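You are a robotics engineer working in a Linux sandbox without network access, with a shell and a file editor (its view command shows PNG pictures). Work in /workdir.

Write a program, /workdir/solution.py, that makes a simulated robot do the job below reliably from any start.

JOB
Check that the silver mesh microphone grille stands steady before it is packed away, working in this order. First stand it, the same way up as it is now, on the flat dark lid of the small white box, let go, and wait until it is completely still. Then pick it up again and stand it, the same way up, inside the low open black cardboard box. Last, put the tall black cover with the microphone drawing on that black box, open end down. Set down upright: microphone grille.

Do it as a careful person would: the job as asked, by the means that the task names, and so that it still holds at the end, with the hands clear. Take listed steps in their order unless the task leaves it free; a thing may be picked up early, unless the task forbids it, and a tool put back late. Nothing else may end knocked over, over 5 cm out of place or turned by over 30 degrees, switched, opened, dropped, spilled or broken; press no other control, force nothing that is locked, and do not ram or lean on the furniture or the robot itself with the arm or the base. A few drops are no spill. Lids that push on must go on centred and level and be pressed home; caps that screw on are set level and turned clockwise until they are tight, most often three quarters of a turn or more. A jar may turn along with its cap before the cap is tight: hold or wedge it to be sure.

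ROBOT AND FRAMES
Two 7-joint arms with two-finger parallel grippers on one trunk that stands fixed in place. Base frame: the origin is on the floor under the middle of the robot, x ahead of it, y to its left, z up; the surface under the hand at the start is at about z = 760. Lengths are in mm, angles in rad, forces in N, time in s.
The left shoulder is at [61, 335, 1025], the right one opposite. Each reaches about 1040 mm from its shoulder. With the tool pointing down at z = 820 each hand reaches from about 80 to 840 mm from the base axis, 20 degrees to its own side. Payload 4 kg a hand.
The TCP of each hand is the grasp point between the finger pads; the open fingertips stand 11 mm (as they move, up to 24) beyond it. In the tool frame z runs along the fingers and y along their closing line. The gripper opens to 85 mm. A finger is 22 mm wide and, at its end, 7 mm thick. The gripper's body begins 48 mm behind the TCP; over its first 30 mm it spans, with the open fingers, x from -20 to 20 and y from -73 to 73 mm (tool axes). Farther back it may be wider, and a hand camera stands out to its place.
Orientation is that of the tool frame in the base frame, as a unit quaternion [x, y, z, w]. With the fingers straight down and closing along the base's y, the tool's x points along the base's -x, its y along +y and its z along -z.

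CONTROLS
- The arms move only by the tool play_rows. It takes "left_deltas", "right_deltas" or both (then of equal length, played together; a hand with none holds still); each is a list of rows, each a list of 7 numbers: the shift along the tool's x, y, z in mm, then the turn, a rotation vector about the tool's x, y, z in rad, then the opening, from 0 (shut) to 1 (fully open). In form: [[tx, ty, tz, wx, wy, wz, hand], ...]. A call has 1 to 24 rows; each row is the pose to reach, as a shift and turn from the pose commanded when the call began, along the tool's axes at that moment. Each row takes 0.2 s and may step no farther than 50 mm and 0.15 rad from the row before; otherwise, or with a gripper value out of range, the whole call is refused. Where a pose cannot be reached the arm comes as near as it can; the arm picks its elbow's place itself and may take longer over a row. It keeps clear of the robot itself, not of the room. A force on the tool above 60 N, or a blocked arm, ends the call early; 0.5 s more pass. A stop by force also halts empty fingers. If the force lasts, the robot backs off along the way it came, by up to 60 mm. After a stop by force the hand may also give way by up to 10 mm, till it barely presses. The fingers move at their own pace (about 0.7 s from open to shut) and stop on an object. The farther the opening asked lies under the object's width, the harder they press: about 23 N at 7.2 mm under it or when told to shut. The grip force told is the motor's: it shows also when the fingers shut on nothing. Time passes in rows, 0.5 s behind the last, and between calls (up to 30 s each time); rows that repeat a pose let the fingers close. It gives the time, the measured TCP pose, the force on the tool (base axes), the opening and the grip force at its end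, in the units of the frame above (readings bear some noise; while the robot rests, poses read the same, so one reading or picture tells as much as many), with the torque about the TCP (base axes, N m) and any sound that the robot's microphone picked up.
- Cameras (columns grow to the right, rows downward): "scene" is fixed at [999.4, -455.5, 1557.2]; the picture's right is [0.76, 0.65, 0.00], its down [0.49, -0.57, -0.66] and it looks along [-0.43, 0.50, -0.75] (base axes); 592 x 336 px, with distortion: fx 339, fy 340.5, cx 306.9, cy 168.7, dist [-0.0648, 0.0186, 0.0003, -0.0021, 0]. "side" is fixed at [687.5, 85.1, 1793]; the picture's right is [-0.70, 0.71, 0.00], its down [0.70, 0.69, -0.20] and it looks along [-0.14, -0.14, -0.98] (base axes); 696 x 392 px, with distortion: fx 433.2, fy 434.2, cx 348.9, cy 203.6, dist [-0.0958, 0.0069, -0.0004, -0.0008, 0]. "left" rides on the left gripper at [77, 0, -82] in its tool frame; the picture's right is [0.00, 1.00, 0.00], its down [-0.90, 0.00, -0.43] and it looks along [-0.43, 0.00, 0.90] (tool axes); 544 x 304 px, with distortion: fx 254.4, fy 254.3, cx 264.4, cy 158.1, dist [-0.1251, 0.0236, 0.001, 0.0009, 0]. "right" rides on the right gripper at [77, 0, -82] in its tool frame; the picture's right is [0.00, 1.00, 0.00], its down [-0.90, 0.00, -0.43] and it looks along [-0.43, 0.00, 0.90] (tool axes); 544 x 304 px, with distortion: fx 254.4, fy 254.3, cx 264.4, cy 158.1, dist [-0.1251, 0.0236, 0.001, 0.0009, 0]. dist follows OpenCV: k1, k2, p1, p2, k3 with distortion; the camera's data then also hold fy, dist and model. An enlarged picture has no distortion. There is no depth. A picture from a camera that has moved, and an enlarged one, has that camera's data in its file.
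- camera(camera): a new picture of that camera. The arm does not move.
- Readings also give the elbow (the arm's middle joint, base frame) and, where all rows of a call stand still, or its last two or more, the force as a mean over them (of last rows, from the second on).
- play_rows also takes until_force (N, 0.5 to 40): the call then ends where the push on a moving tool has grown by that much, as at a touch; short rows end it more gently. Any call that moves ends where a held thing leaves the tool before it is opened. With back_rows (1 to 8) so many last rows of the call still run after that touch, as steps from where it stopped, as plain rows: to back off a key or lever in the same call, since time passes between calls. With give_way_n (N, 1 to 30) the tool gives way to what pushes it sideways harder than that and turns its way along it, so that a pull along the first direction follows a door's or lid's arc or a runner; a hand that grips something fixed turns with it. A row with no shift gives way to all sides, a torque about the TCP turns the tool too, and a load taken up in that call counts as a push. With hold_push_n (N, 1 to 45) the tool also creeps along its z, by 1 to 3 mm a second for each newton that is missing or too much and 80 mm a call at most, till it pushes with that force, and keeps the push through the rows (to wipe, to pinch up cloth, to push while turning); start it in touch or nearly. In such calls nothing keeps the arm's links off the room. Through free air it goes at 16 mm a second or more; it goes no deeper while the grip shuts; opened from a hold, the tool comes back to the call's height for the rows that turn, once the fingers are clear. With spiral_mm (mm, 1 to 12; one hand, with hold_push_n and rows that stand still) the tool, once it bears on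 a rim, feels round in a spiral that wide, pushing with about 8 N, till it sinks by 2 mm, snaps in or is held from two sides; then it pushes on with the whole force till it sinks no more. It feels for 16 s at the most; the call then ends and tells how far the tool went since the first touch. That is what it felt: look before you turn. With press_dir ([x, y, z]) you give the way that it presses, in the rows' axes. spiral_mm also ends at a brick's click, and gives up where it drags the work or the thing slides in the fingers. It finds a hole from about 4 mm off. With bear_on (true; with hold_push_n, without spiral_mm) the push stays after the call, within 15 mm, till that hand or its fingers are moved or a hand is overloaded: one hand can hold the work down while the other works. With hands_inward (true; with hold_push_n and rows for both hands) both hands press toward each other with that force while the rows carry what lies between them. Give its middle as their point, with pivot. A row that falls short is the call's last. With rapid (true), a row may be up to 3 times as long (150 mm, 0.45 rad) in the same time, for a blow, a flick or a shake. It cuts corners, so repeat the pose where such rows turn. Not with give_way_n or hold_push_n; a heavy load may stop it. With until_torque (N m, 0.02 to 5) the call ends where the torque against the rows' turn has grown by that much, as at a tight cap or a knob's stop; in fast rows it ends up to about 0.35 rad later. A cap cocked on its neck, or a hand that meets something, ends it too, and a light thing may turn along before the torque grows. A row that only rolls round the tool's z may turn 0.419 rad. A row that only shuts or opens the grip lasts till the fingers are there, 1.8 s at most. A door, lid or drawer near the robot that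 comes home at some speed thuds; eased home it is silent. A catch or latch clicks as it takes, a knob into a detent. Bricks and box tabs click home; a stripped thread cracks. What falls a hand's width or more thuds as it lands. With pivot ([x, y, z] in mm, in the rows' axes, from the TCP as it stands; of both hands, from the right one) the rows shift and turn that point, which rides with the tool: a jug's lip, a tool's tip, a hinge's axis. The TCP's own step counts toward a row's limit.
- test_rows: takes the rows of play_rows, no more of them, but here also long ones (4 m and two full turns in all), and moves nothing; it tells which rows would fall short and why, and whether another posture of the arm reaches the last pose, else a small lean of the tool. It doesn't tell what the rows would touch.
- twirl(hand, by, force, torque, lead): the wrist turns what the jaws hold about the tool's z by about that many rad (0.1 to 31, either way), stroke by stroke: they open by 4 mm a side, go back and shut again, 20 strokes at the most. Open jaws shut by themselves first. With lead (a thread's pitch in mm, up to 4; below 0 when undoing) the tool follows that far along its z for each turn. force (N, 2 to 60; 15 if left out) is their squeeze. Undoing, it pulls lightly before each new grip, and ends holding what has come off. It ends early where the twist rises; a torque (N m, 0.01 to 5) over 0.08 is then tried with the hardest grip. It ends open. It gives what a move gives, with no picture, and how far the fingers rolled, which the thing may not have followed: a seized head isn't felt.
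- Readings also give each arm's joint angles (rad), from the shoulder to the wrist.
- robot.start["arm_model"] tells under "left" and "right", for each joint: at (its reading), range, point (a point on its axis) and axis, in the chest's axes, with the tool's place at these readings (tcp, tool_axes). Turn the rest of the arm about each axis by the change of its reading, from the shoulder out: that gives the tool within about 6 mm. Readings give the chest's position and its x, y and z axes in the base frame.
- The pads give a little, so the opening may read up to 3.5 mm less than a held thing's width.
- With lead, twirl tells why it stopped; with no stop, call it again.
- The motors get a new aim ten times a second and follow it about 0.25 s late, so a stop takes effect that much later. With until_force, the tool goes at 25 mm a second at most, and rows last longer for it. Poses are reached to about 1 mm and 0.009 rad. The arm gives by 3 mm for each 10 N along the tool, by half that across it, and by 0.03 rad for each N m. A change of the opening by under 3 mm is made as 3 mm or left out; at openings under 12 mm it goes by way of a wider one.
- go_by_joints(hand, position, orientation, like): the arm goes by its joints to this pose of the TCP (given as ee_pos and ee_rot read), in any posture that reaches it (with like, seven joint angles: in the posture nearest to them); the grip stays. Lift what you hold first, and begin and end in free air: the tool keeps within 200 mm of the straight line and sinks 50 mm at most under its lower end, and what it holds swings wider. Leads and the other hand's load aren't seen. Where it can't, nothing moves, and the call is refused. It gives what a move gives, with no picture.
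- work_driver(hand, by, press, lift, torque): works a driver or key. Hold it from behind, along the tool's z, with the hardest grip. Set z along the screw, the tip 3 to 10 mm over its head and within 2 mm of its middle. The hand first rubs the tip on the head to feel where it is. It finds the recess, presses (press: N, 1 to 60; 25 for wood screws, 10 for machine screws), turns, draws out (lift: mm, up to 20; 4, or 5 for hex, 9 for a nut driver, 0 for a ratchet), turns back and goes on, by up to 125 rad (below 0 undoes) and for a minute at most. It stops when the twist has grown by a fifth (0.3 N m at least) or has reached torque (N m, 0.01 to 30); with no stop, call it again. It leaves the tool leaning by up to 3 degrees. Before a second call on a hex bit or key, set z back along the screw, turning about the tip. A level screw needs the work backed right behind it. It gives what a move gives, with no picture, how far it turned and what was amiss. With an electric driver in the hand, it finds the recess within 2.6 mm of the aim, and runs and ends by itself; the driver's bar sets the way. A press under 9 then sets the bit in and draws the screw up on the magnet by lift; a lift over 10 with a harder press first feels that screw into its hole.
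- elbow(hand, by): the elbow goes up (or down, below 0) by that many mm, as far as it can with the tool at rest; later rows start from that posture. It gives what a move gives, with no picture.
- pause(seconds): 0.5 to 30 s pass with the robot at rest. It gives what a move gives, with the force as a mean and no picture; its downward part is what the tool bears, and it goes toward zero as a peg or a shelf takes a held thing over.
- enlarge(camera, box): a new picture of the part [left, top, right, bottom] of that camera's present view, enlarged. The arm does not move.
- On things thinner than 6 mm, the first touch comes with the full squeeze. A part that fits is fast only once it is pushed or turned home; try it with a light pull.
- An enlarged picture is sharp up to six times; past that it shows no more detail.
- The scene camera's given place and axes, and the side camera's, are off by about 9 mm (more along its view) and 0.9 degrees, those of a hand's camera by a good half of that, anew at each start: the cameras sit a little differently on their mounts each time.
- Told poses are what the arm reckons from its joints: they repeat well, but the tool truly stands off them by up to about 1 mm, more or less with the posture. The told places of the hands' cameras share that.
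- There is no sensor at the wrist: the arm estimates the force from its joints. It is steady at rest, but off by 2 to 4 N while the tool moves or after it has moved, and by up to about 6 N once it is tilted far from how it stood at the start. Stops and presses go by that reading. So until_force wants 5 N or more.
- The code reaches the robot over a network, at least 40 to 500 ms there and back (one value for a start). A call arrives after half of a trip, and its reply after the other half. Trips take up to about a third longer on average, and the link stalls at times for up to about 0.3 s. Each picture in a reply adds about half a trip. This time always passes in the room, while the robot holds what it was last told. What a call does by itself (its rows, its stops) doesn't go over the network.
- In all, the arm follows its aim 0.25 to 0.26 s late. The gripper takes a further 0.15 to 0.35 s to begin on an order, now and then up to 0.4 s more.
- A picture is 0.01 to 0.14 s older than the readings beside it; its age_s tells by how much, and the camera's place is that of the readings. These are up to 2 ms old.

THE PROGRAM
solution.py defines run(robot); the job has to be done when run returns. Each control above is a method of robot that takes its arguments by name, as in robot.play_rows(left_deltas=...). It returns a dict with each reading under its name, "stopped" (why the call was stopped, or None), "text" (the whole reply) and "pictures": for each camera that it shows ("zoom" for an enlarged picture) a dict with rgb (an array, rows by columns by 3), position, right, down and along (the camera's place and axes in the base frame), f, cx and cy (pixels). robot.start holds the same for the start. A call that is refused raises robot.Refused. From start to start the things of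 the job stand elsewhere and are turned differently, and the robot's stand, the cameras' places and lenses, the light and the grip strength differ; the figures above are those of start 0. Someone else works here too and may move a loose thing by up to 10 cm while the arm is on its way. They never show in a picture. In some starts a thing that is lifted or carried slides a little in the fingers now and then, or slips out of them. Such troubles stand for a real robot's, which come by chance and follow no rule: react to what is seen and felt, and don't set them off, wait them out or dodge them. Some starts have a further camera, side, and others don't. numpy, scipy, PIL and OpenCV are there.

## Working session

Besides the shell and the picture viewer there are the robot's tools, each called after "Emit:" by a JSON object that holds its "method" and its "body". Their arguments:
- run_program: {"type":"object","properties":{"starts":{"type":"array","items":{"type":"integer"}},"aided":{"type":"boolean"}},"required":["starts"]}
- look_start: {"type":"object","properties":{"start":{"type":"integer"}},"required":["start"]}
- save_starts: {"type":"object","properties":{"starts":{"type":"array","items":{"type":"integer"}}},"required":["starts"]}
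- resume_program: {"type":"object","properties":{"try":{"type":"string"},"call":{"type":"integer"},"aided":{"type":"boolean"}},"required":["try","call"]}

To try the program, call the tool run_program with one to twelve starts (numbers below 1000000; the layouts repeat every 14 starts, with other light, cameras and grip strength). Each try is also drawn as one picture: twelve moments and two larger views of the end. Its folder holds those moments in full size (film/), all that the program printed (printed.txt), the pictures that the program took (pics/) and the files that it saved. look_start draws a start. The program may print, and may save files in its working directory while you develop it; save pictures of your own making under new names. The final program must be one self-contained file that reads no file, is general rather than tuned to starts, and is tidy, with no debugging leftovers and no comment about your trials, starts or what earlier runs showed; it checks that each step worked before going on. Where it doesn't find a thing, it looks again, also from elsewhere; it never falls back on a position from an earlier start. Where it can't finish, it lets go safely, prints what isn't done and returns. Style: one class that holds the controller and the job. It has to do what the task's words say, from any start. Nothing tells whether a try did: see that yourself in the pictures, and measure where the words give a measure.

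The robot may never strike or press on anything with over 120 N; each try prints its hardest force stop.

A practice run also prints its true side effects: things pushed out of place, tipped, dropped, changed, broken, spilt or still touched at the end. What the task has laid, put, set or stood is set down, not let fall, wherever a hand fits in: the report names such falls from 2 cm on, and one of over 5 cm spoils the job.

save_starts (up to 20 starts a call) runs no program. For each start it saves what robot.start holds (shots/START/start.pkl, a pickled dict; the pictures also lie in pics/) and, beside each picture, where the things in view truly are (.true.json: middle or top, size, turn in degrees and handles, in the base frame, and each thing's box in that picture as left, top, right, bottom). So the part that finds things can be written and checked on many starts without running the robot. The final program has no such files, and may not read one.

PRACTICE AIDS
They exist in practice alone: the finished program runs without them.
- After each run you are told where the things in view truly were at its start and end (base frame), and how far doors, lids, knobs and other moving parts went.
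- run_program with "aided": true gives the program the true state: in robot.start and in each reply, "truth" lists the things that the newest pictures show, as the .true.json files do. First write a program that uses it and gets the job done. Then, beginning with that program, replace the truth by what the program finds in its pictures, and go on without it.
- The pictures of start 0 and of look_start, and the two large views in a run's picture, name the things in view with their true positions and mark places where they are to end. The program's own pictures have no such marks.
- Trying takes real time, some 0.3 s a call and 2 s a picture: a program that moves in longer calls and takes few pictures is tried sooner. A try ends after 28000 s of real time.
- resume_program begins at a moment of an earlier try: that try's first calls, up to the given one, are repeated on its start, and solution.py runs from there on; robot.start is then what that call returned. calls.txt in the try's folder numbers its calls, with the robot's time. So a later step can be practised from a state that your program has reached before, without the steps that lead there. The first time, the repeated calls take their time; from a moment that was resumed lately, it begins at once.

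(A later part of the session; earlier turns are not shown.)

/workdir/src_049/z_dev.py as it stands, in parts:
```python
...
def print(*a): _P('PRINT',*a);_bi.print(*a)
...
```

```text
truly, at the start (base frame, mm): microphone grille middle [416.0, 24.0, 787.0], turned 146.0 degrees; cable box lid middle [868.0, -88.0, 807.0], turned -112.0 degrees; microphone box top [893.0, 5.0, 764.0], turned -115.0 degrees; microphone box lid middle [515.0, -15.0, 823.0], turned -19.0 degrees; microphone box middle [893.0, 5.0, 785.0], turned -115.0 degrees; mouse pad middle [653.0, 334.0, 761.0], turned -118.0 degrees; earphone case lid middle [430.0, 450.0, 779.0], turned to -0.0 degrees (shut 0.0, open 120.0); sticky note middle [834.0, 301.0, 1002.0], turned -112.0 degrees; earphone case middle [430.0, 450.0, 766.0], turned -90.0 degrees; music keyboard cord middle [621.0, -87.0, 768.0]; computer mouse middle [685.0, 389.0, 786.0], turned -108.0 degrees; high g piano key middle [693.0, 100.0, 783.0], turned to -0.0 degrees (shut 0.0, open 4.0); high a piano key middle [681.0, 83.0, 783.0], turned to -0.0 degrees (shut 0.0, open 4.0); right mouse button middle [716.0, 360.0, 786.0], slid to -0.0 (shut 0.0, open 1.0); high f piano key middle [709.0, 114.0, 783.0], turned to -0.0 degrees (shut 0.0, open 4.0); high b piano key middle [671.0, 63.0, 783.0], turned to -0.0 degrees (shut 0.0, open 4.0)
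truly, at the end (base frame, mm): microphone grille middle [882.0, 13.0, 791.0], turned -167.0 degrees; cable box lid middle [868.0, -88.0, 807.0], turned -112.0 degrees; microphone box top [896.0, 6.0, 764.0], turned -115.0 degrees; microphone box lid middle [898.0, 6.0, 827.0], turned 65.0 degrees; microphone box middle [896.0, 6.0, 785.0], turned -115.0 degrees; high a piano key middle [681.0, 83.0, 783.0], turned to -0.0 degrees (shut 0.0, open 4.0); high g piano key middle [693.0, 100.0, 783.0], turned to -0.0 degrees (shut 0.0, open 4.0); high b piano key middle [671.0, 63.0, 783.0], turned to -0.0 degrees (shut 0.0, open 4.0); high a sharp piano key middle [697.0, 58.0, 787.0], turned to -0.0 degrees (shut 0.0, open 4.0); high g sharp piano key middle [710.0, 75.0, 787.0], turned to -0.0 degrees (shut 0.0, open 4.0); top c piano key middle [662.0, 46.0, 783.0], turned to -0.0 degrees (shut 0.0, open 4.0); high f piano key middle [709.0, 114.0, 783.0], turned to -0.0 degrees (shut 0.0, open 4.0); high f sharp piano key middle [722.0, 91.0, 787.0], turned to -0.0 degrees (shut 0.0, open 4.0); high e piano key middle [720.0, 129.0, 783.0], turned to -0.0 degrees (shut 0.0, open 4.0); high d piano key middle [730.0, 149.0, 783.0], turned to -0.0 degrees (shut 0.0, open 4.0); high d sharp piano key middle [746.0, 124.0, 787.0], turned to -0.0 degrees (shut 0.0, open 4.0)
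truly, parts that move: earphone case lid turns from 0 (shut) to 120 (open) degrees: -0 at the start, -0 to -0 on the way, -0 at the end; high g piano key turns from 0 (shut) to 4 (open) degrees: -0 at the start, -0 to -0 on the way, -0 at the end; high a piano key turns from 0 (shut) to 4 (open) degrees: -0 at the start, -0 to -0 on the way, -0 at the end; right mouse button slides from 0 (shut) to 1 (open) mm: -0 at the start, -0 to -0 on the way, -0 at the end; high f piano key turns from 0 (shut) to 4 (open) degrees: -0 at the start, -0 to -0 on the way, -0 at the end; high b piano key turns from 0 (shut) to 4 (open) degrees: -0 at the start, -0 to -0 on the way, -0 at the end; high e piano key turns from 0 (shut) to 4 (open) degrees: -0 at the start, -0 to -0 on the way, -0 at the end; top c piano key turns from 0 (shut) to 4 (open) degrees: -0 at the start, -0 to -0 on the way, -0 at the end
Done: the grille stood steady and is packed under its cover.

start 96: the program ran to its end; ended at 313 s after 213 calls; force stops 0; side effects: none; picture: runs/050_start96/film.png
truly, at the start (base frame, mm): microphone grille middle [351.0, 171.0, 787.0], turned -150.0 degrees; cable box lid middle [868.0, -37.0, 807.0], turned -112.0 degrees; microphone box top [893.0, 55.0, 764.0], turned -115.0 degrees; microphone box lid middle [482.0, -70.0, 823.0], turned 139.0 degrees; microphone box middle [893.0, 55.0, 785.0], turned -115.0 degrees; music keyboard cord middle [621.0, -37.0, 768.0]; top c piano key middle [662.0, 96.0, 783.0], turned to -0.0 degrees (shut 0.0, open 4.0); high b piano key middle [671.0, 114.0, 783.0], turned to -0.0 degrees (shut 0.0, open 4.0); high a piano key middle [681.0, 133.0, 783.0], turned to -0.0 degrees (shut 0.0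, open 4.0); high a sharp piano key middle [697.0, 108.0, 787.0], turned to -0.0 degrees (shut 0.0, open 4.0); high g piano key middle [693.0, 150.0, 783.0], turned to -0.0 degrees (shut 0.0, open 4.0)
truly, at the end (base frame, mm): microphone grille middle [882.0, 64.0, 791.0], turned -97.0 degrees; cable box lid middle [867.0, -38.0, 807.0], turned -112.0 degrees; microphone box top [896.0, 58.0, 764.0], turned -115.0 degrees; microphone box lid middle [896.0, 57.0, 827.0], turned -115.0 degrees; microphone box middle [896.0, 58.0, 785.0], turned -115.0 degrees; high a piano key middle [681.0, 133.0, 783.0], turned to -0.0 degrees (shut 0.0, open 4.0); high g piano key middle [693.0, 150.0, 783.0], turned to -0.0 degrees (shut 0.0, open 4.0); high b piano key middle [671.0, 114.0, 783.0], turned to -0.0 degrees (shut 0.0, open 4.0); high a sharp piano key middle [697.0, 108.0, 787.0], turned to -0.0 degrees (shut 0.0, open 4.0); top c piano key middle [662.0, 96.0, 783.0], turned to -0.0 degrees (shut 0.0, open 4.0); high g sharp piano key middle [710.0, 125.0, 787.0], turned to -0.0 degrees (shut 0.0, open 4.0); high f piano key middle [709.0, 165.0, 783.0], turned to -0.0 degrees (shut 0.0, open 4.0); high f sharp piano key middle [722.0, 141.0, 787.0], turned to -0.0 degrees (shut 0.0, open 4.0); high e piano key middle [720.0, 179.0, 783.0], turned to -0.0 degrees (shut 0.0, open 4.0); high d piano key middle [730.0, 199.0, 783.0], turned to -0.0 degrees (shut 0.0, open 4.0); high d sharp piano key middle [746.0, 174.0, 787.0], turned to -0.0 degrees (shut 0.0, open 4.0)
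truly, parts that move: top c piano key turns from 0 (shut) to 4 (open) degrees: -0 at the start, -0 to -0 on the way, -0 at the end; high b piano key turns from 0 (shut) to 4 (open) degrees: -0 at the start, -0 to -0 on the way, -0 at the end; high a piano key turns from 0 (shut) to 4 (open) degrees: -0 at the start, -0 to -0 on the way, -0 at the end; high a sharp piano key turns from 0 (shut) to 4 (open) degrees: -0 at the start, -0 to -0 on the way, -0 at the end; high g piano key turns from 0 (shut) to 4 (open) degrees: -0 at the start, -0 to -0 on the way, -0 at the end; high g sharp piano key turns from 0 (shut) to 4 (open) degrees: -0 at the start, -0 to -0 on the way, -0 at the end; high f piano key turns from 0 (shut) to 4 (open) degrees: -0 at the start, -0 to -0 on the way, -0 at the end; high f sharp piano key turns from 0 (shut) to 4 (open) degrees: -0 at the start, -0 to -0 on the way, -0 at the end
Setback: the hand did not get through: stopped in row 2 (left hand): the held thing left the tool; the commanded pose is now the measured one
Done: the grille stood steady and is packed under its cover.

start 97: the program ran to its end; ended at 235 s after 178 calls; force stops 0; side effects: none; picture: runs/050_start97/film.png
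truly, at the start (base frame, mm): microphone grille middle [285.0, -6.0, 787.0], turned -7.0 degrees; cable box lid middle [868.0, -138.0, 807.0], turned -112.0 degrees; microphone box top [893.0, -45.0, 764.0], turned -115.0 degrees; microphone box lid middle [478.0, -126.0, 823.0], turned -1.0 degrees; microphone box middle [893.0, -45.0, 785.0], turned -115.0 degrees; music keyboard cord middle [621.0, -137.0, 768.0]; top c piano key middle [662.0, -4.0, 783.0], turned to -0.0 degrees (shut 0.0, open 4.0); high b piano key middle [671.0, 13.0, 783.0], turned to -0.0 degrees (shut 0.0, open 4.0); high a sharp piano key middle [697.0, 8.0, 787.0], turned to -0.0 degrees (shut 0.0, open 4.0); high a piano key middle [681.0, 33.0, 783.0], turned to -0.0 degrees (shut 0.0, open 4.0); high g sharp piano key middle [710.0, 25.0, 787.0], turned to -0.0 degrees (shut 0.0, open 4.0); earphone case lid middle [430.0, 400.0, 779.0], turned to -0.0 degrees (shut 0.0, open 120.0); high g piano key middle [693.0, 50.0, 783.0], turned to -0.0 degrees (shut 0.0, open 4.0); high f sharp piano key middle [722.0, 41.0, 787.0], turned to -0.0 degrees (shut 0.0, open 4.0); earphone case middle [430.0, 400.0, 766.0], turned -90.0 degrees; sticky note middle [834.0, 251.0, 1002.0], turned -112.0 degrees
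truly, at the end (base frame, mm): microphone grille middle [882.0, -39.0, 791.0], turned 76.0 degrees; cable box lid middle [868.0, -138.0, 807.0], turned -112.0 degrees; microphone box top [896.0, -44.0, 764.0], turned -116.0 degrees; microphone box lid middle [896.0, -44.0, 827.0], turned 64.0 degrees; microphone box middle [896.0, -44.0, 785.0], turned -116.0 degrees; high a piano key middle [681.0, 33.0, 783.0], turned to -0.0 degrees (shut 0.0, open 4.0); high g piano key middle [693.0, 50.0, 783.0], turned to -0.0 degrees (shut 0.0, open 4.0); high b piano key middle [671.0, 13.0, 783.0], turned to -0.0 degrees (shut 0.0, open 4.0); high a sharp piano key middle [697.0, 8.0, 787.0], turned to -0.0 degrees (shut 0.0, open 4.0); high g sharp piano key middle [710.0, 25.0, 787.0], turned to -0.0 degrees (shut 0.0, open 4.0); top c piano key middle [662.0, -4.0, 783.0], turned to -0.0 degrees (shut 0.0, open 4.0); high f piano key middle [709.0, 64.0, 783.0], turned to -0.0 degrees (shut 0.0, open 4.0); high f sharp piano key middle [722.0, 41.0, 787.0], turned to -0.0 degrees (shut 0.0, open 4.0); high e piano key middle [720.0, 79.0, 783.0], turned to -0.0 degrees (shut 0.0, open 4.0); high d piano key middle [730.0, 99.0, 783.0], turned to -0.0 degrees (shut 0.0, open 4.0); high d sharp piano key middle [746.0, 74.0, 787.0], turned to -0.0 degrees (shut 0.0, open 4.0)
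truly, parts that move: top c piano key turns from 0 (shut) to 4 (open) degrees: -0 at the start, -0 to -0 on the way, -0 at the end; high b piano key turns from 0 (shut) to 4 (open) degrees: -0 at the start, -0 to -0 on the way, -0 at the end; high a sharp piano key turns from 0 (shut) to 4 (open) degrees: -0 at the start, -0 to -0 on the way, -0 at the end; high a piano key turns from 0 (shut) to 4 (open) degrees: -0 at the start, -0 to -0 on the way, -0 at the end; high g sharp piano key turns from 0 (shut) to 4 (open) degrees: -0 at the start, -0 to -0 on the way, -0 at the end; earphone case lid turns from 0 (shut) to 120 (open) degrees: -0 at the start, -0 to -0 on the way, -0 at the end; high g piano key turns from 0 (shut) to 4 (open) degrees: -0 at the start, -0 to -0 on the way, -0 at the end; high f sharp piano key turns from 0 (shut) to 4 (open) degrees: -0 at the start, -0 to -0 on the way, -0 at the end
Done: the grille stood steady and is packed under its cover.

start 98: the program ran to its end; ended at 258 s after 179 calls; force stops 0; side effects: none; picture: runs/050_start98/film.png
truly, at the start (base frame, mm): microphone grille middle [462.0, 9.0, 787.0], turned -81.0 degrees; cable box lid middle [868.0, -88.0, 807.0], turned -112.0 degrees; microphone box top [893.0, 5.0, 764.0], turned -115.0 degrees; microphone box lid middle [480.0, -93.0, 823.0], turned -113.0 degrees; microphone box middle [893.0, 5.0, 785.0], turned -115.0 degrees; earphone case lid middle [430.0, 450.0, 779.0], turned to -0.0 degrees (shut 0.0, open 120.0); earphone case middle [430.0, 450.0, 766.0], turned -90.0 degrees; music keyboard cord middle [621.0, -87.0, 768.0]; high b piano key middle [671.0, 63.0, 783.0], turned to -0.0 degrees (shut 0.0, open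 4.0); high a piano key middle [681.0, 83.0, 783.0], turned to -0.0 degrees (shut 0.0, open 4.0); top c piano key middle [662.0, 46.0, 783.0], turned to -0.0 degrees (shut 0.0, open 4.0); high g piano key middle [693.0, 100.0, 783.0], turned to -0.0 degrees (shut 0.0, open 4.0); mouse pad middle [653.0, 334.0, 761.0], turned -118.0 degrees; high f piano key middle [709.0, 114.0, 783.0], turned to -0.0 degrees (shut 0.0, open 4.0); high a sharp piano key middle [697.0, 58.0, 787.0], turned to -0.0 degrees (shut 0.0, open 4.0); high e piano key middle [720.0, 129.0, 783.0], turned to -0.0 degrees (shut 0.0, open 4.0)
truly, at the end (base frame, mm): microphone grille middle [882.0, 12.0, 791.0], turned -27.0 degrees; cable box lid middle [868.0, -88.0, 807.0], turned -112.0 degrees; microphone box top [896.0, 6.0, 764.0], turned -114.0 degrees; microphone box lid middle [897.0, 6.0, 827.0], turned -115.0 degrees; microphone box middle [896.0, 6.0, 785.0], turned -114.0 degrees; high a piano key middle [681.0, 83.0, 783.0], turned to -0.0 degrees (shut 0.0, open 4.0); high g piano key middle [693.0, 100.0, 783.0], turned to -0.0 degrees (shut 0.0, open 4.0); high b piano key middle [671.0, 63.0, 783.0], turned to -0.0 degrees (shut 0.0, open 4.0); high a sharp piano key middle [697.0, 58.0, 787.0], turned to -0.0 degrees (shut 0.0, open 4.0); top c piano key middle [662.0, 46.0, 783.0], turned to -0.0 degrees (shut 0.0, open 4.0); high g sharp piano key middle [710.0, 75.0, 787.0], turned to -0.0 degrees (shut 0.0, open 4.0); high f piano key middle [709.0, 114.0, 783.0], turned to -0.0 degrees (shut 0.0, open 4.0); high f sharp piano key middle [722.0, 91.0, 787.0], turned to -0.0 degrees (shut 0.0, open 4.0); high e piano key middle [720.0, 129.0, 783.0], turned to -0.0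 degrees (shut 0.0, open 4.0); high d piano key middle [730.0, 149.0, 783.0], turned to -0.0 degrees (shut 0.0, open 4.0); high d sharp piano key middle [746.0, 124.0, 787.0], turned to -0.0 degrees (shut 0.0, open 4.0)
truly, parts that move: earphone case lid turns from 0 (shut) to 120 (open) degrees: -0 at the start, -0 to -0 on the way, -0 at the end; high b piano key turns from 0 (shut) to 4 (open) degrees: -0 at the start, -0 to -0 on the way, -0 at the end; high a piano key turns from 0 (shut) to 4 (open) degrees: -0 at the start, -0 to -0 on the way, -0 at the end; top c piano key turns from 0 (shut) to 4 (open) degrees: -0 at the start, -0 to -0 on the way, -0 at the end; high g piano key turns from 0 (shut) to 4 (open) degrees: -0 at the start, -0 to -0 on the way, -0 at the end; high f piano key turns from 0 (shut) to 4 (open) degrees: -0 at the start, -0 to -0 on the way, -0 at the end; high a sharp piano key turns from 0 (shut) to 4 (open) degrees: -0 at the start, -0 to -0 on the way, -0 at the end; high e piano key turns from 0 (shut) to 4 (open) degrees: -0 at the start, -0 to -0 on the way, -0 at the end
Done: the grille stood steady and is packed under its cover.

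start 99: the program ran to its end; ended at 267 s after 173 calls; force stops 0; side effects: none; picture: runs/050_start99/film.png
truly, at the start (base frame, mm): microphone grille middle [332.0, 6.0, 787.0], turned 163.0 degrees; cable box lid middle [868.0, -138.0, 807.0], turned -112.0 degrees; microphone box top [893.0, -45.0, 764.0], turned -115.0 degrees; microphone box lid middle [488.0, -244.0, 823.0], turned -22.0 degrees; microphone box middle [893.0, -45.0, 785.0], turned -115.0 degrees; music keyboard cord middle [621.0, -137.0, 768.0]; top c piano key middle [662.0, -4.0, 783.0], turned to -0.0 degrees (shut 0.0, open 4.0); high b piano key middle [671.0, 13.0, 783.0], turned to -0.0 degrees (shut 0.0, open 4.0); sticky note middle [834.0, 251.0, 1002.0], turned -112.0 degrees; earphone case lid middle [430.0, 400.0, 779.0], turned to -0.0 degrees (shut 0.0, open 120.0); high a sharp piano key middle [697.0, 8.0, 787.0], turned to -0.0 degrees (shut 0.0, open 4.0); high a piano key middle [681.0, 33.0, 783.0], turned to -0.0 degrees (shut 0.0, open 4.0); high g piano key middle [693.0, 50.0, 783.0], turned to -0.0 degrees (shut 0.0, open 4.0); earphone case middle [430.0, 400.0, 766.0], turned -90.0 degrees; mouse pad middle [653.0, 284.0, 761.0], turned -118.0 degrees; high f piano key middle [709.0, 64.0, 783.0], turned to -0.0 degrees (shut 0.0, open 4.0)
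truly, at the end (base frame, mm): microphone grille middle [884.0, -39.0, 791.0], turned -129.0 degrees; cable box lid middle [868.0, -138.0, 807.0], turned -112.0 degrees; microphone box top [897.0, -45.0, 764.0], turned -115.0 degrees; microphone box lid middle [897.0, -45.0, 827.0], turned 65.0 degrees; microphone box middle [897.0, -45.0, 785.0], turned -115.0 degrees; high a piano key middle [681.0, 33.0, 783.0], turned to -0.0 degrees (shut 0.0, open 4.0); high g piano key middle [693.0, 50.0, 783.0], turned to -0.0 degrees (shut 0.0, open 4.0); high b piano key middle [671.0, 13.0, 783.0], turned to -0.0 degrees (shut 0.0, open 4.0); high a sharp piano key middle [697.0, 8.0, 787.0], turned to -0.0 degrees (shut 0.0, open 4.0); high g sharp piano key middle [710.0, 25.0, 787.0], turned to -0.0 degrees (shut 0.0, open 4.0); top c piano key middle [662.0, -4.0, 783.0], turned to -0.0 degrees (shut 0.0, open 4.0); high f piano key middle [709.0, 64.0, 783.0], turned to -0.0 degrees (shut 0.0, open 4.0); high f sharp piano key middle [722.0, 41.0, 787.0], turned to -0.0 degrees (shut 0.0, open 4.0); high e piano key middle [720.0, 79.0, 783.0], turned to -0.0 degrees (shut 0.0, open 4.0); high d piano key middle [730.0, 99.0, 783.0], turned to -0.0 degrees (shut 0.0, open 4.0); high d sharp piano key middle [746.0, 74.0, 787.0], turned to -0.0 degrees (shut 0.0, open 4.0)
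truly, parts that move: top c piano key turns from 0 (shut) to 4 (open) degrees: -0 at the start, -0 to -0 on the way, -0 at the end; high b piano key turns from 0 (shut) to 4 (open) degrees: -0 at the start, -0 to -0 on the way, -0 at the end; earphone case lid turns from 0 (shut) to 120 (open) degrees: -0 at the start, -0 to -0 on the way, -0 at the end; high a sharp piano key turns from 0 (shut) to 4 (open) degrees: -0 at the start, -0 to -0 on the way, -0 at the end; high a piano key turns from 0 (shut) to 4 (open) degrees: -0 at the start, -0 to -0 on the way, -0 at the end; high g piano key turns from 0 (shut) to 4 (open) degrees: -0 at the start, -0 to -0 on the way, -0 at the end; high f piano key turns from 0 (shut) to 4 (open) degrees: -0 at the start, -0 to -0 on the way, -0 at the end; high e piano key turns from 0 (shut) to 4 (open) degrees: -0 at the start, -0 to -0 on the way, -0 at the end
Done: the grille stood steady and is packed under its cover.

start 100: the program ran to its end; ended at 263 s after 179 calls; force stops 0; side effects: none; picture: runs/050_start100/film.png
truly, at the start (base frame, mm): microphone grille middle [247.0, 193.0, 787.0], turned 7.0 degrees; cable box lid middle [868.0, -88.0, 807.0], turned -112.0 degrees; microphone box top [893.0, 5.0, 764.0], turned -115.0 degrees; microphone box lid middle [496.0, -96.0, 823.0], turned 71.0 degrees; microphone box middle [893.0, 5.0, 785.0], turned -115.0 degrees; music keyboard cord middle [621.0, -87.0, 768.0]; top c piano key middle [662.0, 46.0, 783.0], turned to -0.0 degrees (shut 0.0, open 4.0); high b piano key middle [671.0, 63.0, 783.0], turned to -0.0 degrees (shut 0.0, open 4.0); high a piano key middle [681.0, 83.0, 783.0], turned to -0.0 degrees (shut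 0.0, open 4.0); high g piano key middle [693.0, 100.0, 783.0], turned to -0.0 degrees (shut 0.0, open 4.0); high a sharp piano key middle [697.0, 58.0, 787.0], turned to -0.0 degrees (shut 0.0, open 4.0); high f piano key middle [709.0, 114.0, 783.0], turned to -0.0 degrees (shut 0.0, open 4.0); high g sharp piano key middle [710.0, 75.0, 787.0], turned to -0.0 degrees (shut 0.0, open 4.0); high e piano key middle [720.0, 129.0, 783.0], turned to -0.0 degrees (shut 0.0, open 4.0); high f sharp piano key middle [722.0, 91.0, 787.0], turned to -0.0 degrees (shut 0.0, open 4.0); high d piano key middle [730.0, 149.0, 783.0], turned to -0.0 degrees (shut 0.0, open 4.0)
truly, at the end (base frame, mm): microphone grille middle [885.0, 13.0, 791.0], turned 97.0 degrees; cable box lid middle [868.0, -88.0, 807.0], turned -112.0 degrees; microphone box top [897.0, 6.0, 764.0], turned -115.0 degrees; microphone box lid middle [897.0, 6.0, 827.0], turned 65.0 degrees; microphone box middle [897.0, 6.0, 785.0], turned -115.0 degrees; high a piano key middle [681.0, 83.0, 783.0], turned to -0.0 degrees (shut 0.0, open 4.0); high g piano key middle [693.0, 100.0, 783.0], turned to -0.0 degrees (shut 0.0, open 4.0); high b piano key middle [671.0, 63.0, 783.0], turned to -0.0 degrees (shut 0.0, open 4.0); high a sharp piano key middle [697.0, 58.0, 787.0], turned to -0.0 degrees (shut 0.0, open 4.0); high g sharp piano key middle [710.0, 75.0, 787.0], turned to -0.0 degrees (shut 0.0, open 4.0); high f piano key middle [709.0, 114.0, 783.0], turned to -0.0 degrees (shut 0.0, open 4.0); top c piano key middle [662.0, 46.0, 783.0], turned to -0.0 degrees (shut 0.0, open 4.0); high f sharp piano key middle [722.0, 91.0, 787.0], turned to -0.0 degrees (shut 0.0, open 4.0); high e piano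 key middle [720.0, 129.0, 783.0], turned to -0.0 degrees (shut 0.0, open 4.0); high d piano key middle [730.0, 149.0, 783.0], turned to -0.0 degrees (shut 0.0, open 4.0); high d sharp piano key middle [746.0, 124.0, 787.0], turned to -0.0 degrees (shut 0.0, open 4.0)
truly, parts that move: top c piano key turns from 0 (shut) to 4 (open) degrees: -0 at the start, -0 to -0 on the way, -0 at the end; high b piano key turns from 0 (shut) to 4 (open) degrees: -0 at the start, -0 to -0 on the way, -0 at the end; high a piano key turns from 0 (shut) to 4 (open) degrees: -0 at the start, -0 to -0 on the way, -0 at the end; high g piano key turns from 0 (shut) to 4 (open) degrees: -0 at the start, -0 to -0 on the way, -0 at the end; high a sharp piano key turns from 0 (shut) to 4 (open) degrees: -0 at the start, -0 to -0 on the way, -0 at the end; high f piano key turns from 0 (shut) to 4 (open) degrees: -0 at the start, -0 to -0 on the way, -0 at the end; high g sharp piano key turns from 0 (shut) to 4 (open) degrees: -0 at the start, -0 to -0 on the way, -0 at the end; high e piano key turns from 0 (shut) to 4 (open) degrees: -0 at the start, -0 to -0 on the way, -0 at the end
Done: the grille stood steady and is packed under its cover.

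start 101: the program ran to its end; ended at 264 s after 181 calls; force stops 0; side effects: none; picture: runs/050_start101/film.png
truly, at the start (base frame, mm): microphone grille middle [526.0, 42.0, 787.0], turned -144.0 degrees; cable box lid middle [868.0, -88.0, 807.0], turned -112.0 degrees; microphone box top [893.0, 5.0, 764.0], turned -115.0 degrees; microphone box lid middle [483.0, -177.0, 823.0], turned 164.0 degrees; microphone box middle [893.0, 5.0, 785.0], turned -115.0 degrees; music keyboard cord middle [621.0, -87.0, 768.0]; top c piano key middle [662.0, 46.0, 783.0], turned to -0.0 degrees (shut 0.0, open 4.0); high b piano key middle [671.0, 63.0, 783.0], turned to -0.0 degrees (shut 0.0, open 4.0); high a piano key middle [681.0, 83.0, 783.0], turned to -0.0 degrees (shut 0.0, open 4.0); high g piano key middle [693.0, 100.0, 783.0], turned to -0.0 degrees (shut 0.0, open 4.0); sticky note middle [834.0, 301.0, 1002.0], turned -112.0 degrees
truly, at the end (base frame, mm): microphone grille middle [885.0, 14.0, 791.0], turned -166.0 degrees; cable box lid middle [868.0, -88.0, 807.0], turned -112.0 degrees; microphone box top [898.0, 7.0, 764.0], turned -115.0 degrees; microphone box lid middle [897.0, 6.0, 827.0], turned -115.0 degrees; microphone box middle [898.0, 7.0, 785.0], turned -115.0 degrees; high a piano key middle [681.0, 83.0, 783.0], turned to -0.0 degrees (shut 0.0, open 4.0); high g piano key middle [693.0, 100.0, 783.0], turned to -0.0 degrees (shut 0.0, open 4.0); high b piano key middle [671.0, 63.0, 783.0], turned to -0.0 degrees (shut 0.0, open 4.0); high a sharp piano key middle [697.0, 58.0, 787.0], turned to -0.0 degrees (shut 0.0, open 4.0); high g sharp piano key middle [710.0, 75.0, 787.0], turned to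 -0.0 degrees (shut 0.0, open 4.0); top c piano key middle [662.0, 46.0, 783.0], turned to -0.0 degrees (shut 0.0, open 4.0); high f piano key middle [709.0, 114.0, 783.0], turned to -0.0 degrees (shut 0.0, open 4.0); high f sharp piano key middle [722.0, 91.0, 787.0], turned to -0.0 degrees (shut 0.0, open 4.0); high e piano key middle [720.0, 129.0, 783.0], turned to -0.0 degrees (shut 0.0, open 4.0); high d piano key middle [730.0, 149.0, 783.0], turned to -0.0 degrees (shut 0.0, open 4.0); high d sharp piano key middle [746.0, 124.0, 787.0], turned to -0.0 degrees (shut 0.0, open 4.0)
truly, parts that move: top c piano key turns from 0 (shut) to 4 (open) degrees: -0 at the start, -0 to -0 on the way, -0 at the end; high b piano key turns from 0 (shut) to 4 (open) degrees: -0 at the start, -0 to -0 on the way, -0 at the end; high a piano key turns from 0 (shut) to 4 (open) degrees: -0 at the start, -0 to -0 on the way, -0 at the end; high g piano key turns from 0 (shut) to 4 (open) degrees: -0 at the start, -0 to -0 on the way, -0 at the end; high a sharp piano key turns from 0 (shut) to 4 (open) degrees: -0 at the start, -0 to -0 on the way, -0 at the end; high f piano key turns from 0 (shut) to 4 (open) degrees: -0 at the start, -0 to -0 on the way, -0 at the end; high g sharp piano key turns from 0 (shut) to 4 (open) degrees: -0 at the start, -0 to -0 on the way, -0 at the end; high e piano key turns from 0 (shut) to 4 (open) degrees: -0 at the start, -0 to -0 on the way, -0 at the end
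Done: the grille stood steady and is packed under its cover.

start 102: the program ran to its end; ended at 271 s after 181 calls; force stops 0; side effects: none; picture: runs/050_start102/film.png
truly, at the start (base frame, mm): microphone grille middle [356.0, 57.0, 787.0], turned -65.0 degrees; cable box lid middle [918.0, -138.0, 807.0], turned -112.0 degrees; microphone box top [943.0, -45.0, 764.0], turned -115.0 degrees; microphone box lid middle [543.0, -155.0, 823.0], turned 66.0 degrees; microphone box middle [943.0, -45.0, 785.0], turned -115.0 degrees; earphone case lid middle [480.0, 400.0, 779.0], turned to -0.0 degrees (shut 0.0, open 120.0); earphone case middle [480.0, 400.0, 766.0], turned -90.0 degrees; mouse pad middle [703.0, 284.0, 761.0], turned -118.0 degrees; high a piano key middle [731.0, 33.0, 783.0], turned to -0.0 degrees (shut 0.0, open 4.0); high g piano key middle [743.0, 50.0, 783.0], turned to -0.0 degrees (shut 0.0, open 4.0); high b piano key middle [721.0, 13.0, 783.0], turned to -0.0 degrees (shut 0.0, open 4.0); computer mouse middle [735.0, 339.0, 786.0], turned -108.0 degrees; high f piano key middle [759.0, 64.0, 783.0], turned to -0.0 degrees (shut 0.0, open 4.0); top c piano key middle [712.0, -4.0, 783.0], turned to -0.0 degrees (shut 0.0, open 4.0); high e piano key middle [770.0, 79.0, 783.0], turned to -0.0 degrees (shut 0.0, open 4.0); right mouse button middle [766.0, 310.0, 786.0], slid to -0.0 (shut 0.0, open 1.0)
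truly, at the end (base frame, mm): microphone grille middle [932.0, -37.0, 791.0], turned 7.0 degrees; cable box lid middle [918.0, -139.0, 807.0], turned -112.0 degrees; microphone box top [946.0, -43.0, 764.0], turned -115.0 degrees; microphone box lid middle [946.0, -44.0, 827.0], turned 65.0 degrees; microphone box middle [946.0, -43.0, 785.0], turned -115.0 degrees; high a piano key middle [731.0, 33.0, 783.0], turned to -0.0 degrees (shut 0.0, open 4.0); high b piano key middle [721.0, 13.0, 783.0], turned to -0.0 degrees (shut 0.0, open 4.0); high g piano key middle [743.0, 50.0, 783.0], turned to -0.0 degrees (shut 0.0, open 4.0); top c piano key middle [712.0, -4.0, 783.0], turned to -0.0 degrees (shut 0.0, open 4.0); high f piano key middle [759.0, 64.0, 783.0], turned to -0.0 degrees (shut 0.0, open 4.0); high a sharp piano key middle [747.0, 8.0, 787.0], turned to -0.0 degrees (shut 0.0, open 4.0); high g sharp piano key middle [760.0, 25.0, 787.0], turned to -0.0 degrees (shut 0.0, open 4.0); high e piano key middle [770.0, 79.0, 783.0], turned to -0.0 degrees (shut 0.0, open 4.0); high f sharp piano key middle [772.0, 41.0, 787.0], turned to -0.0 degrees (shut 0.0, open 4.0); high d piano key middle [780.0, 99.0, 783.0], turned to -0.0 degrees (shut 0.0, open 4.0); high d sharp piano key middle [796.0, 74.0, 787.0], turned to -0.0 degrees (shut 0.0, open 4.0)
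truly, parts that move: earphone case lid turns from 0 (shut) to 120 (open) degrees: -0 at the start, -0 to -0 on the way, -0 at the end; high a piano key turns from 0 (shut) to 4 (open) degrees: -0 at the start, -0 to -0 on the way, -0 at the end; high g piano key turns from 0 (shut) to 4 (open) degrees: -0 at the start, -0 to -0 on the way, -0 at the end; high b piano key turns from 0 (shut) to 4 (open) degrees: -0 at the start, -0 to -0 on the way, -0 at the end; high f piano key turns from 0 (shut) to 4 (open) degrees: -0 at the start, -0 to -0 on the way, -0 at the end; top c piano key turns from 0 (shut) to 4 (open) degrees: -0 at the start, -0 to -0 on the way, -0 at the end; high e piano key turns from 0 (shut) to 4 (open) degrees: -0 at the start, -0 to -0 on the way, -0 at the end; right mouse button slides from 0 (shut) to 1 (open) mm: -0 at the start, -0 to -0 on the way, -0 at the end
Done: the grille stood steady and is packed under its cover.

start 103: the program ran to its end; ended at 528 s after 318 calls; force stops 0; side effects: none; picture: runs/050_start103/film.png
truly, at the start (base frame, mm): microphone grille middle [298.0, 124.0, 787.0], turned 59.0 degrees; cable box lid middle [868.0, -88.0, 807.0], turned -112.0 degrees; microphone box top [893.0, 5.0, 764.0], turned -115.0 degrees; microphone box lid middle [474.0, -152.0, 823.0], turned 165.0 degrees; microphone box middle [893.0, 5.0, 785.0], turned -115.0 degrees; music keyboard cord middle [621.0, -87.0, 768.0]; top c piano key middle [662.0, 46.0, 783.0], turned to -0.0 degrees (shut 0.0, open 4.0); high b piano key middle [671.0, 63.0, 783.0], turned to -0.0 degrees (shut 0.0, open 4.0); high a piano key middle [681.0, 83.0, 783.0], turned to -0.0 degrees (shut 0.0,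 open 4.0); high g piano key middle [693.0, 100.0, 783.0], turned to -0.0 degrees (shut 0.0, open 4.0); earphone case lid middle [430.0, 450.0, 779.0], turned to -0.0 degrees (shut 0.0, open 120.0); high f piano key middle [709.0, 114.0, 783.0], turned to -0.0 degrees (shut 0.0, open 4.0); high a sharp piano key middle [697.0, 58.0, 787.0], turned to -0.0 degrees (shut 0.0, open 4.0); sticky note middle [834.0, 301.0, 1002.0], turned -112.0 degrees; earphone case middle [430.0, 450.0, 766.0], turned -90.0 degrees; high g sharp piano key middle [710.0, 75.0, 787.0], turned to -0.0 degrees (shut 0.0, open 4.0)
truly, at the end (base frame, mm): microphone grille middle [882.0, 12.0, 791.0], turned 155.0 degrees; cable box lid middle [868.0, -88.0, 807.0], turned -112.0 degrees; microphone box top [896.0, 6.0, 764.0], turned -115.0 degrees; microphone box lid middle [897.0, 6.0, 827.0], turned -114.0 degrees; microphone box middle [896.0, 6.0, 785.0], turned -115.0 degrees; high a piano key middle [681.0, 83.0, 783.0], turned to -0.0 degrees (shut 0.0, open 4.0); high g piano key middle [693.0, 100.0, 783.0], turned to -0.0 degrees (shut 0.0, open 4.0); high b piano key middle [671.0, 63.0, 783.0], turned to -0.0 degrees (shut 0.0, open 4.0); high a sharp piano key middle [697.0, 58.0, 787.0], turned to -0.0 degrees (shut 0.0, open 4.0); high g sharp piano key middle [710.0, 75.0, 787.0], turned to -0.0 degrees (shut 0.0, open 4.0); high f piano key middle [709.0, 114.0, 783.0], turned to -0.0 degrees (shut 0.0, open 4.0); top c piano key middle [662.0, 46.0, 783.0], turned to -0.0 degrees (shut 0.0, open 4.0); high f sharp piano key middle [722.0, 91.0, 787.0], turned to -0.0 degrees (shut 0.0, open 4.0); high e piano key middle [720.0, 129.0, 783.0], turned to -0.0 degrees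 (shut 0.0, open 4.0); high d piano key middle [730.0, 149.0, 783.0], turned to -0.0 degrees (shut 0.0, open 4.0); high d sharp piano key middle [746.0, 124.0, 787.0], turned to -0.0 degrees (shut 0.0, open 4.0)
truly, parts that move: top c piano key turns from 0 (shut) to 4 (open) degrees: -0 at the start, -0 to -0 on the way, -0 at the end; high b piano key turns from 0 (shut) to 4 (open) degrees: -0 at the start, -0 to -0 on the way, -0 at the end; high a piano key turns from 0 (shut) to 4 (open) degrees: -0 at the start, -0 to -0 on the way, -0 at the end; high g piano key turns from 0 (shut) to 4 (open) degrees: -0 at the start, -0 to -0 on the way, -0 at the end; earphone case lid turns from 0 (shut) to 120 (open) degrees: -0 at the start, -0 to -0 on the way, -0 at the end; high f piano key turns from 0 (shut) to 4 (open) degrees: -0 at the start, -0 to -0 on the way, -0 at the end; high a sharp piano key turns from 0 (shut) to 4 (open) degrees: -0 at the start, -0 to -0 on the way, -0 at the end; high g sharp piano key turns from 0 (shut) to 4 (open) degrees: -0 at the start, -0 to -0 on the way, -0 at the end
Setback: the hand did not get through: stopped in row 12 (left hand): the held thing left the tool; the commanded pose is now the measured one
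Setback: the cover did not come up
Done: the grille stood steady and is packed under its cover.
```

```bash
cd /workdir; python stages.py 050; for s in 96 103; do echo == $s; grep "pause" runs/050_start$s/calls.txt | tr '\n' ';'; echo; python - <<E
import json,glob,numpy as np
fs=sorted(glob.glob('runs/050_start$s/pics/*.json'))
print(len(fs),*[ f.split('/')[-1][:3]+':'+','.join(map(str,np.round(json.load(open(f))['position']).astype(int).tolist())) for f in fs if 'left' in f][12:])
E
done
```

```text
runs/050_start92 wait 136.5 2
runs/050_start93 wait 157.7 2
runs/050_start94 wait 145.8 2
runs/050_start95 wait 145.9 2
runs/050_start96 wait 138.7 2
runs/050_start97 wait 124.3 2
runs/050_start98 wait 135.3 2
runs/050_start99 wait 141.2 2
runs/050_start100 wait 135.2 2
runs/050_start101 wait 134.7 2
runs/050_start102 wait 140.8 2
runs/050_start103 wait 317.4 5
== 96
27 77.9 s pause;56 119.0 s pause;70 134.9 s pause;73 138.7 s pause;92 157.8 s pause;203 303.9 s pause;
110 045:540,-3,1091 050:357,250,1064 088:803,-7,1012 091:803,-7,1012 096:775,94,1049 100:795,-4,1063 118:775,92,1049 125:405,109,1193 128:389,6,1191 130:395,137,1179 133:618,-128,1129 135:585,47,1151 139:800,-3,1065 165:776,94,1050 167:777,94,1050 168:777,94,1050 172:778,94,1050 178:539,-2,1091 185:526,-19,970 187:526,-18,971 191:526,-18,982 195:525,-18,1006 200:652,-63,1007 205:651,-63,1071 208:651,-63,1071 211:751,45,1066 216:803,66,1031 219:802,66,1031 229:825,90,1003 235:825,90,973
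== 103
67 140.1 s pause;70 144.3 s pause;92 172.9 s pause;163 313.2 s pause;166 317.4 s pause;229 401.4 s pause;305 514.1 s pause;
162 044:495,-67,1091 049:322,200,1065 085:806,-55,1014 088:806,-55,1014 093:777,50,1050 097:792,-54,1065 119:778,50,1050 126:405,108,1192 129:390,6,1190 131:395,136,1178 134:618,-128,1130 136:586,47,1151 140:800,-8,1065 144:757,-28,1050 146:757,-28,1050 152:496,-65,1090 157:406,108,1192 159:390,6,1190 161:395,136,1178 164:618,-126,1129 166:585,47,1150 170:800,-5,1063 195:806,-53,1012 198:806,-53,1012 202:795,-52,1064 232:778,51,1049 234:778,51,1049 235:778,51,1049 239:778,49,1049 245:496,-66,1090 251:490,-85,970 254:490,-85,971 258:492,-85,983 261:492,-85,983 265:492,-85,983 278:405,108,1192 280:390,7,1190 282:395,136,1178 284:617,-129,1129 287:585,47,1150 290:497,-63,1090 297:491,-82,971 299:490,-82,971 303:491,-82,983 307:490,-82,1006 311:651,-115,1005 316:650,-114,1071 319:650,-114,1071 323:750,-8,1066 326:750,-8,1066 331:800,16,1031 340:834,35,1006 346:834,35,975 349:834,35,975
```

View /workdir/v/stages_050.png

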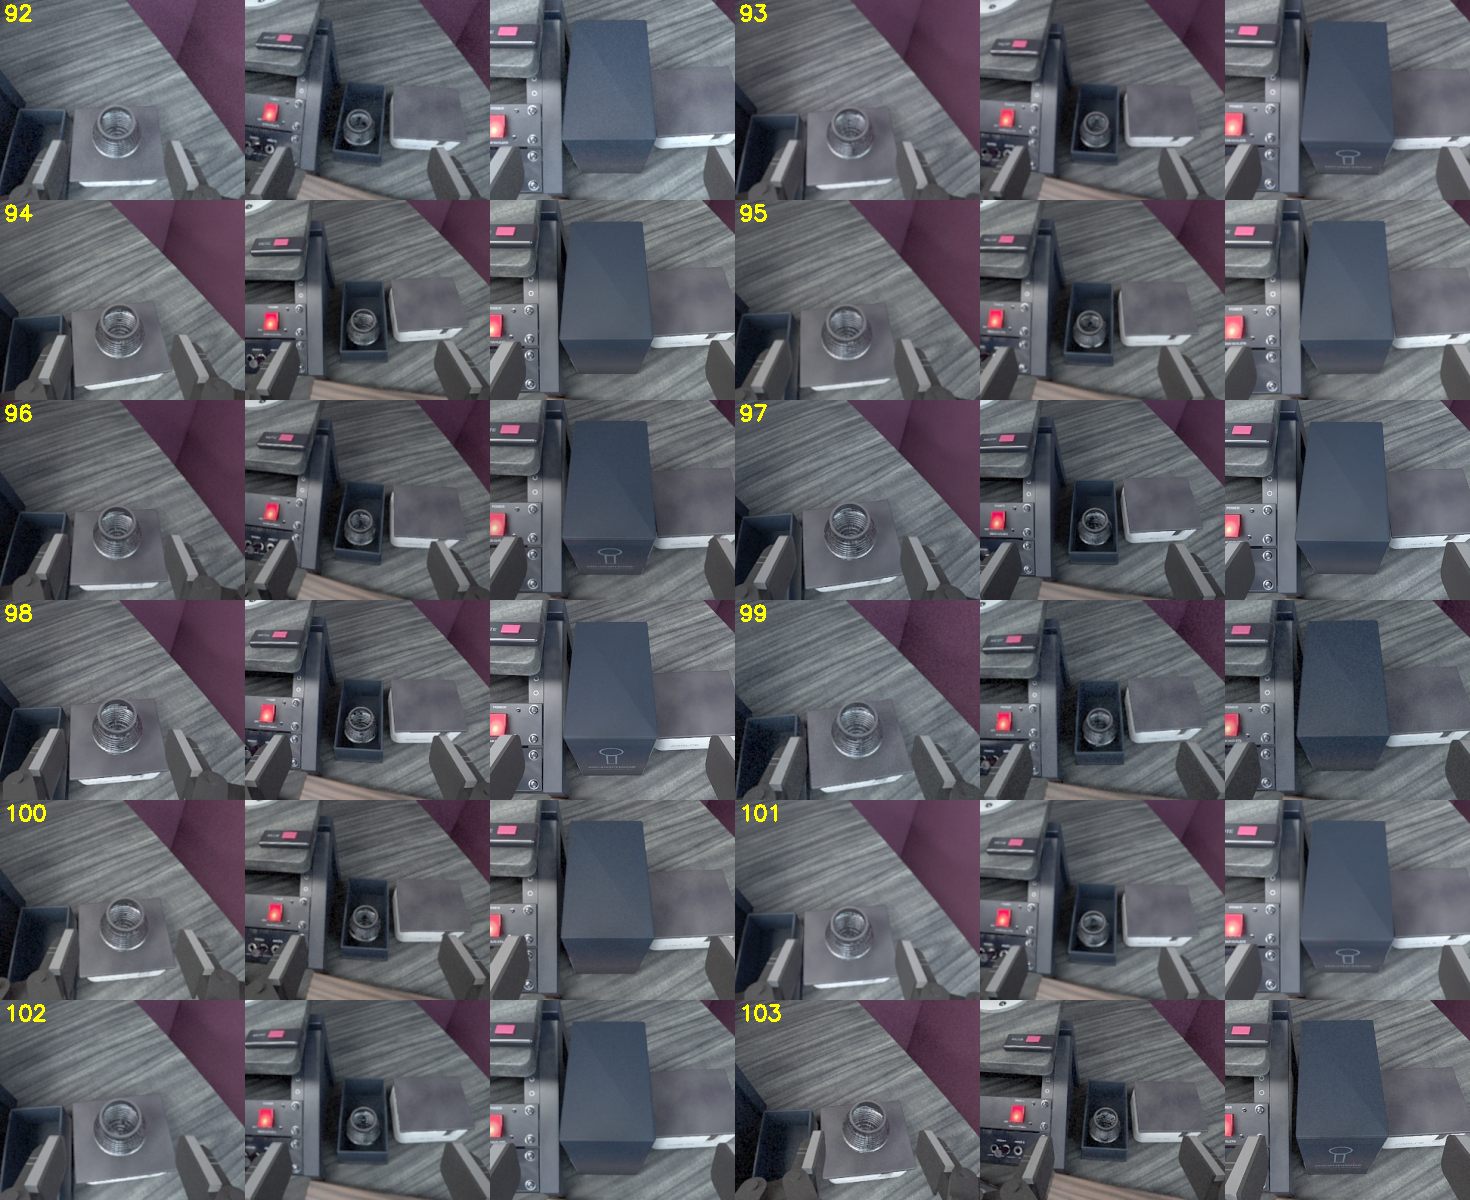

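View /workdir/runs/050_start103/film.png

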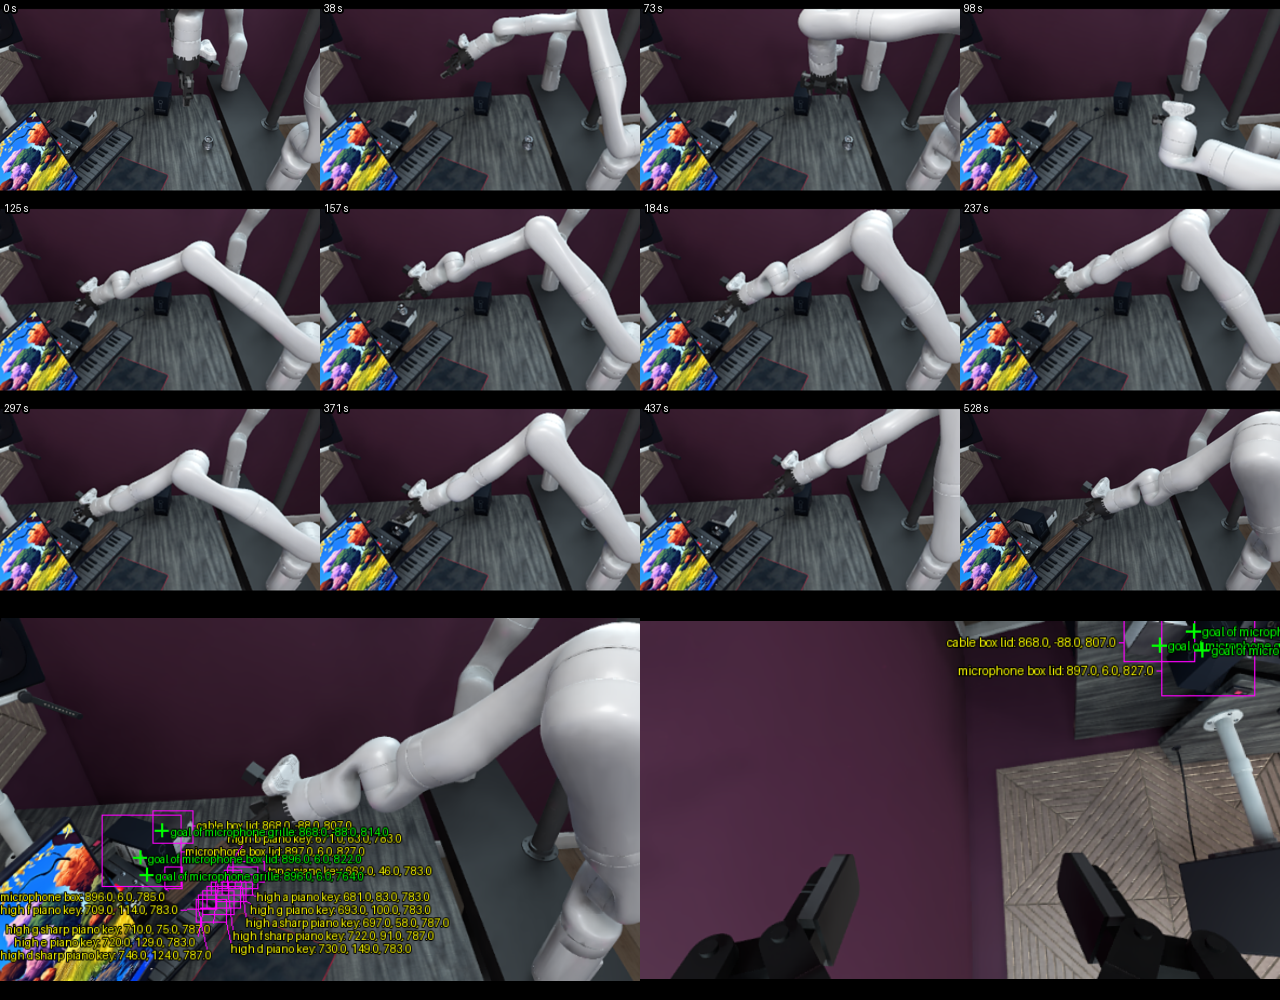

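```bash
cd /workdir && cmp solution.py solution_final_b.py && cmp solution.py runs/050_start103/solution.py && echo same; grep -n "open(\|pickle\|truth\|print(\|^import\|^from\|^class" solution.py; grep -n "#" solution.py | grep -v -- "-----" | cut -c1-140; awk 'length>120' solution.py | wc -l; python - <<'E'
import ast,re
s=open('solution.py').read();t=ast.parse(s)
names=[n.name for n in ast.walk(t) if isinstance(n,ast.FunctionDef)]+[x.id for n in t.body if isinstance(n,ast.Assign) for g in n.targets for x in ast.walk(g) if isinstance(x,ast.Name)]
print('unused:',[n for n in names if len(re.findall(r'\b'+n+r'\b',s))<2])
E
```

```text
same
6:from contextlib import suppress
7:from itertools import combinations, product
8:from types import SimpleNamespace
10:import cv2
11:import numpy as np
12:from scipy.optimize import least_squares
13:from scipy.spatial.transform import Rotation
552:class GrillePacker:
1166:                print('Setback:', trouble)
1185:                print('Not done:', '; '.join(name for _, name in steps[number:]))
1188:            print('Done: the grille stood steady and is packed under its cover.')
83:# A shape is a set of short edge pieces and of spots of known tone, each with the direction from
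84:# which it can be seen.  Its origin is the middle of its foot, and x runs along its longer side.
85:# A tone is a range of brightness and of purple tint, in log colours against those of the desk.
147:TOPPLED_GRILLE = shape('grille', GRILLE.size, 0.32, GRILLE_RINGS)  # its collar gets little light
252:    if thing is GRILLE:  # circles seen nearly edge-on would match any straight line
0
unused: ['__init__']
```

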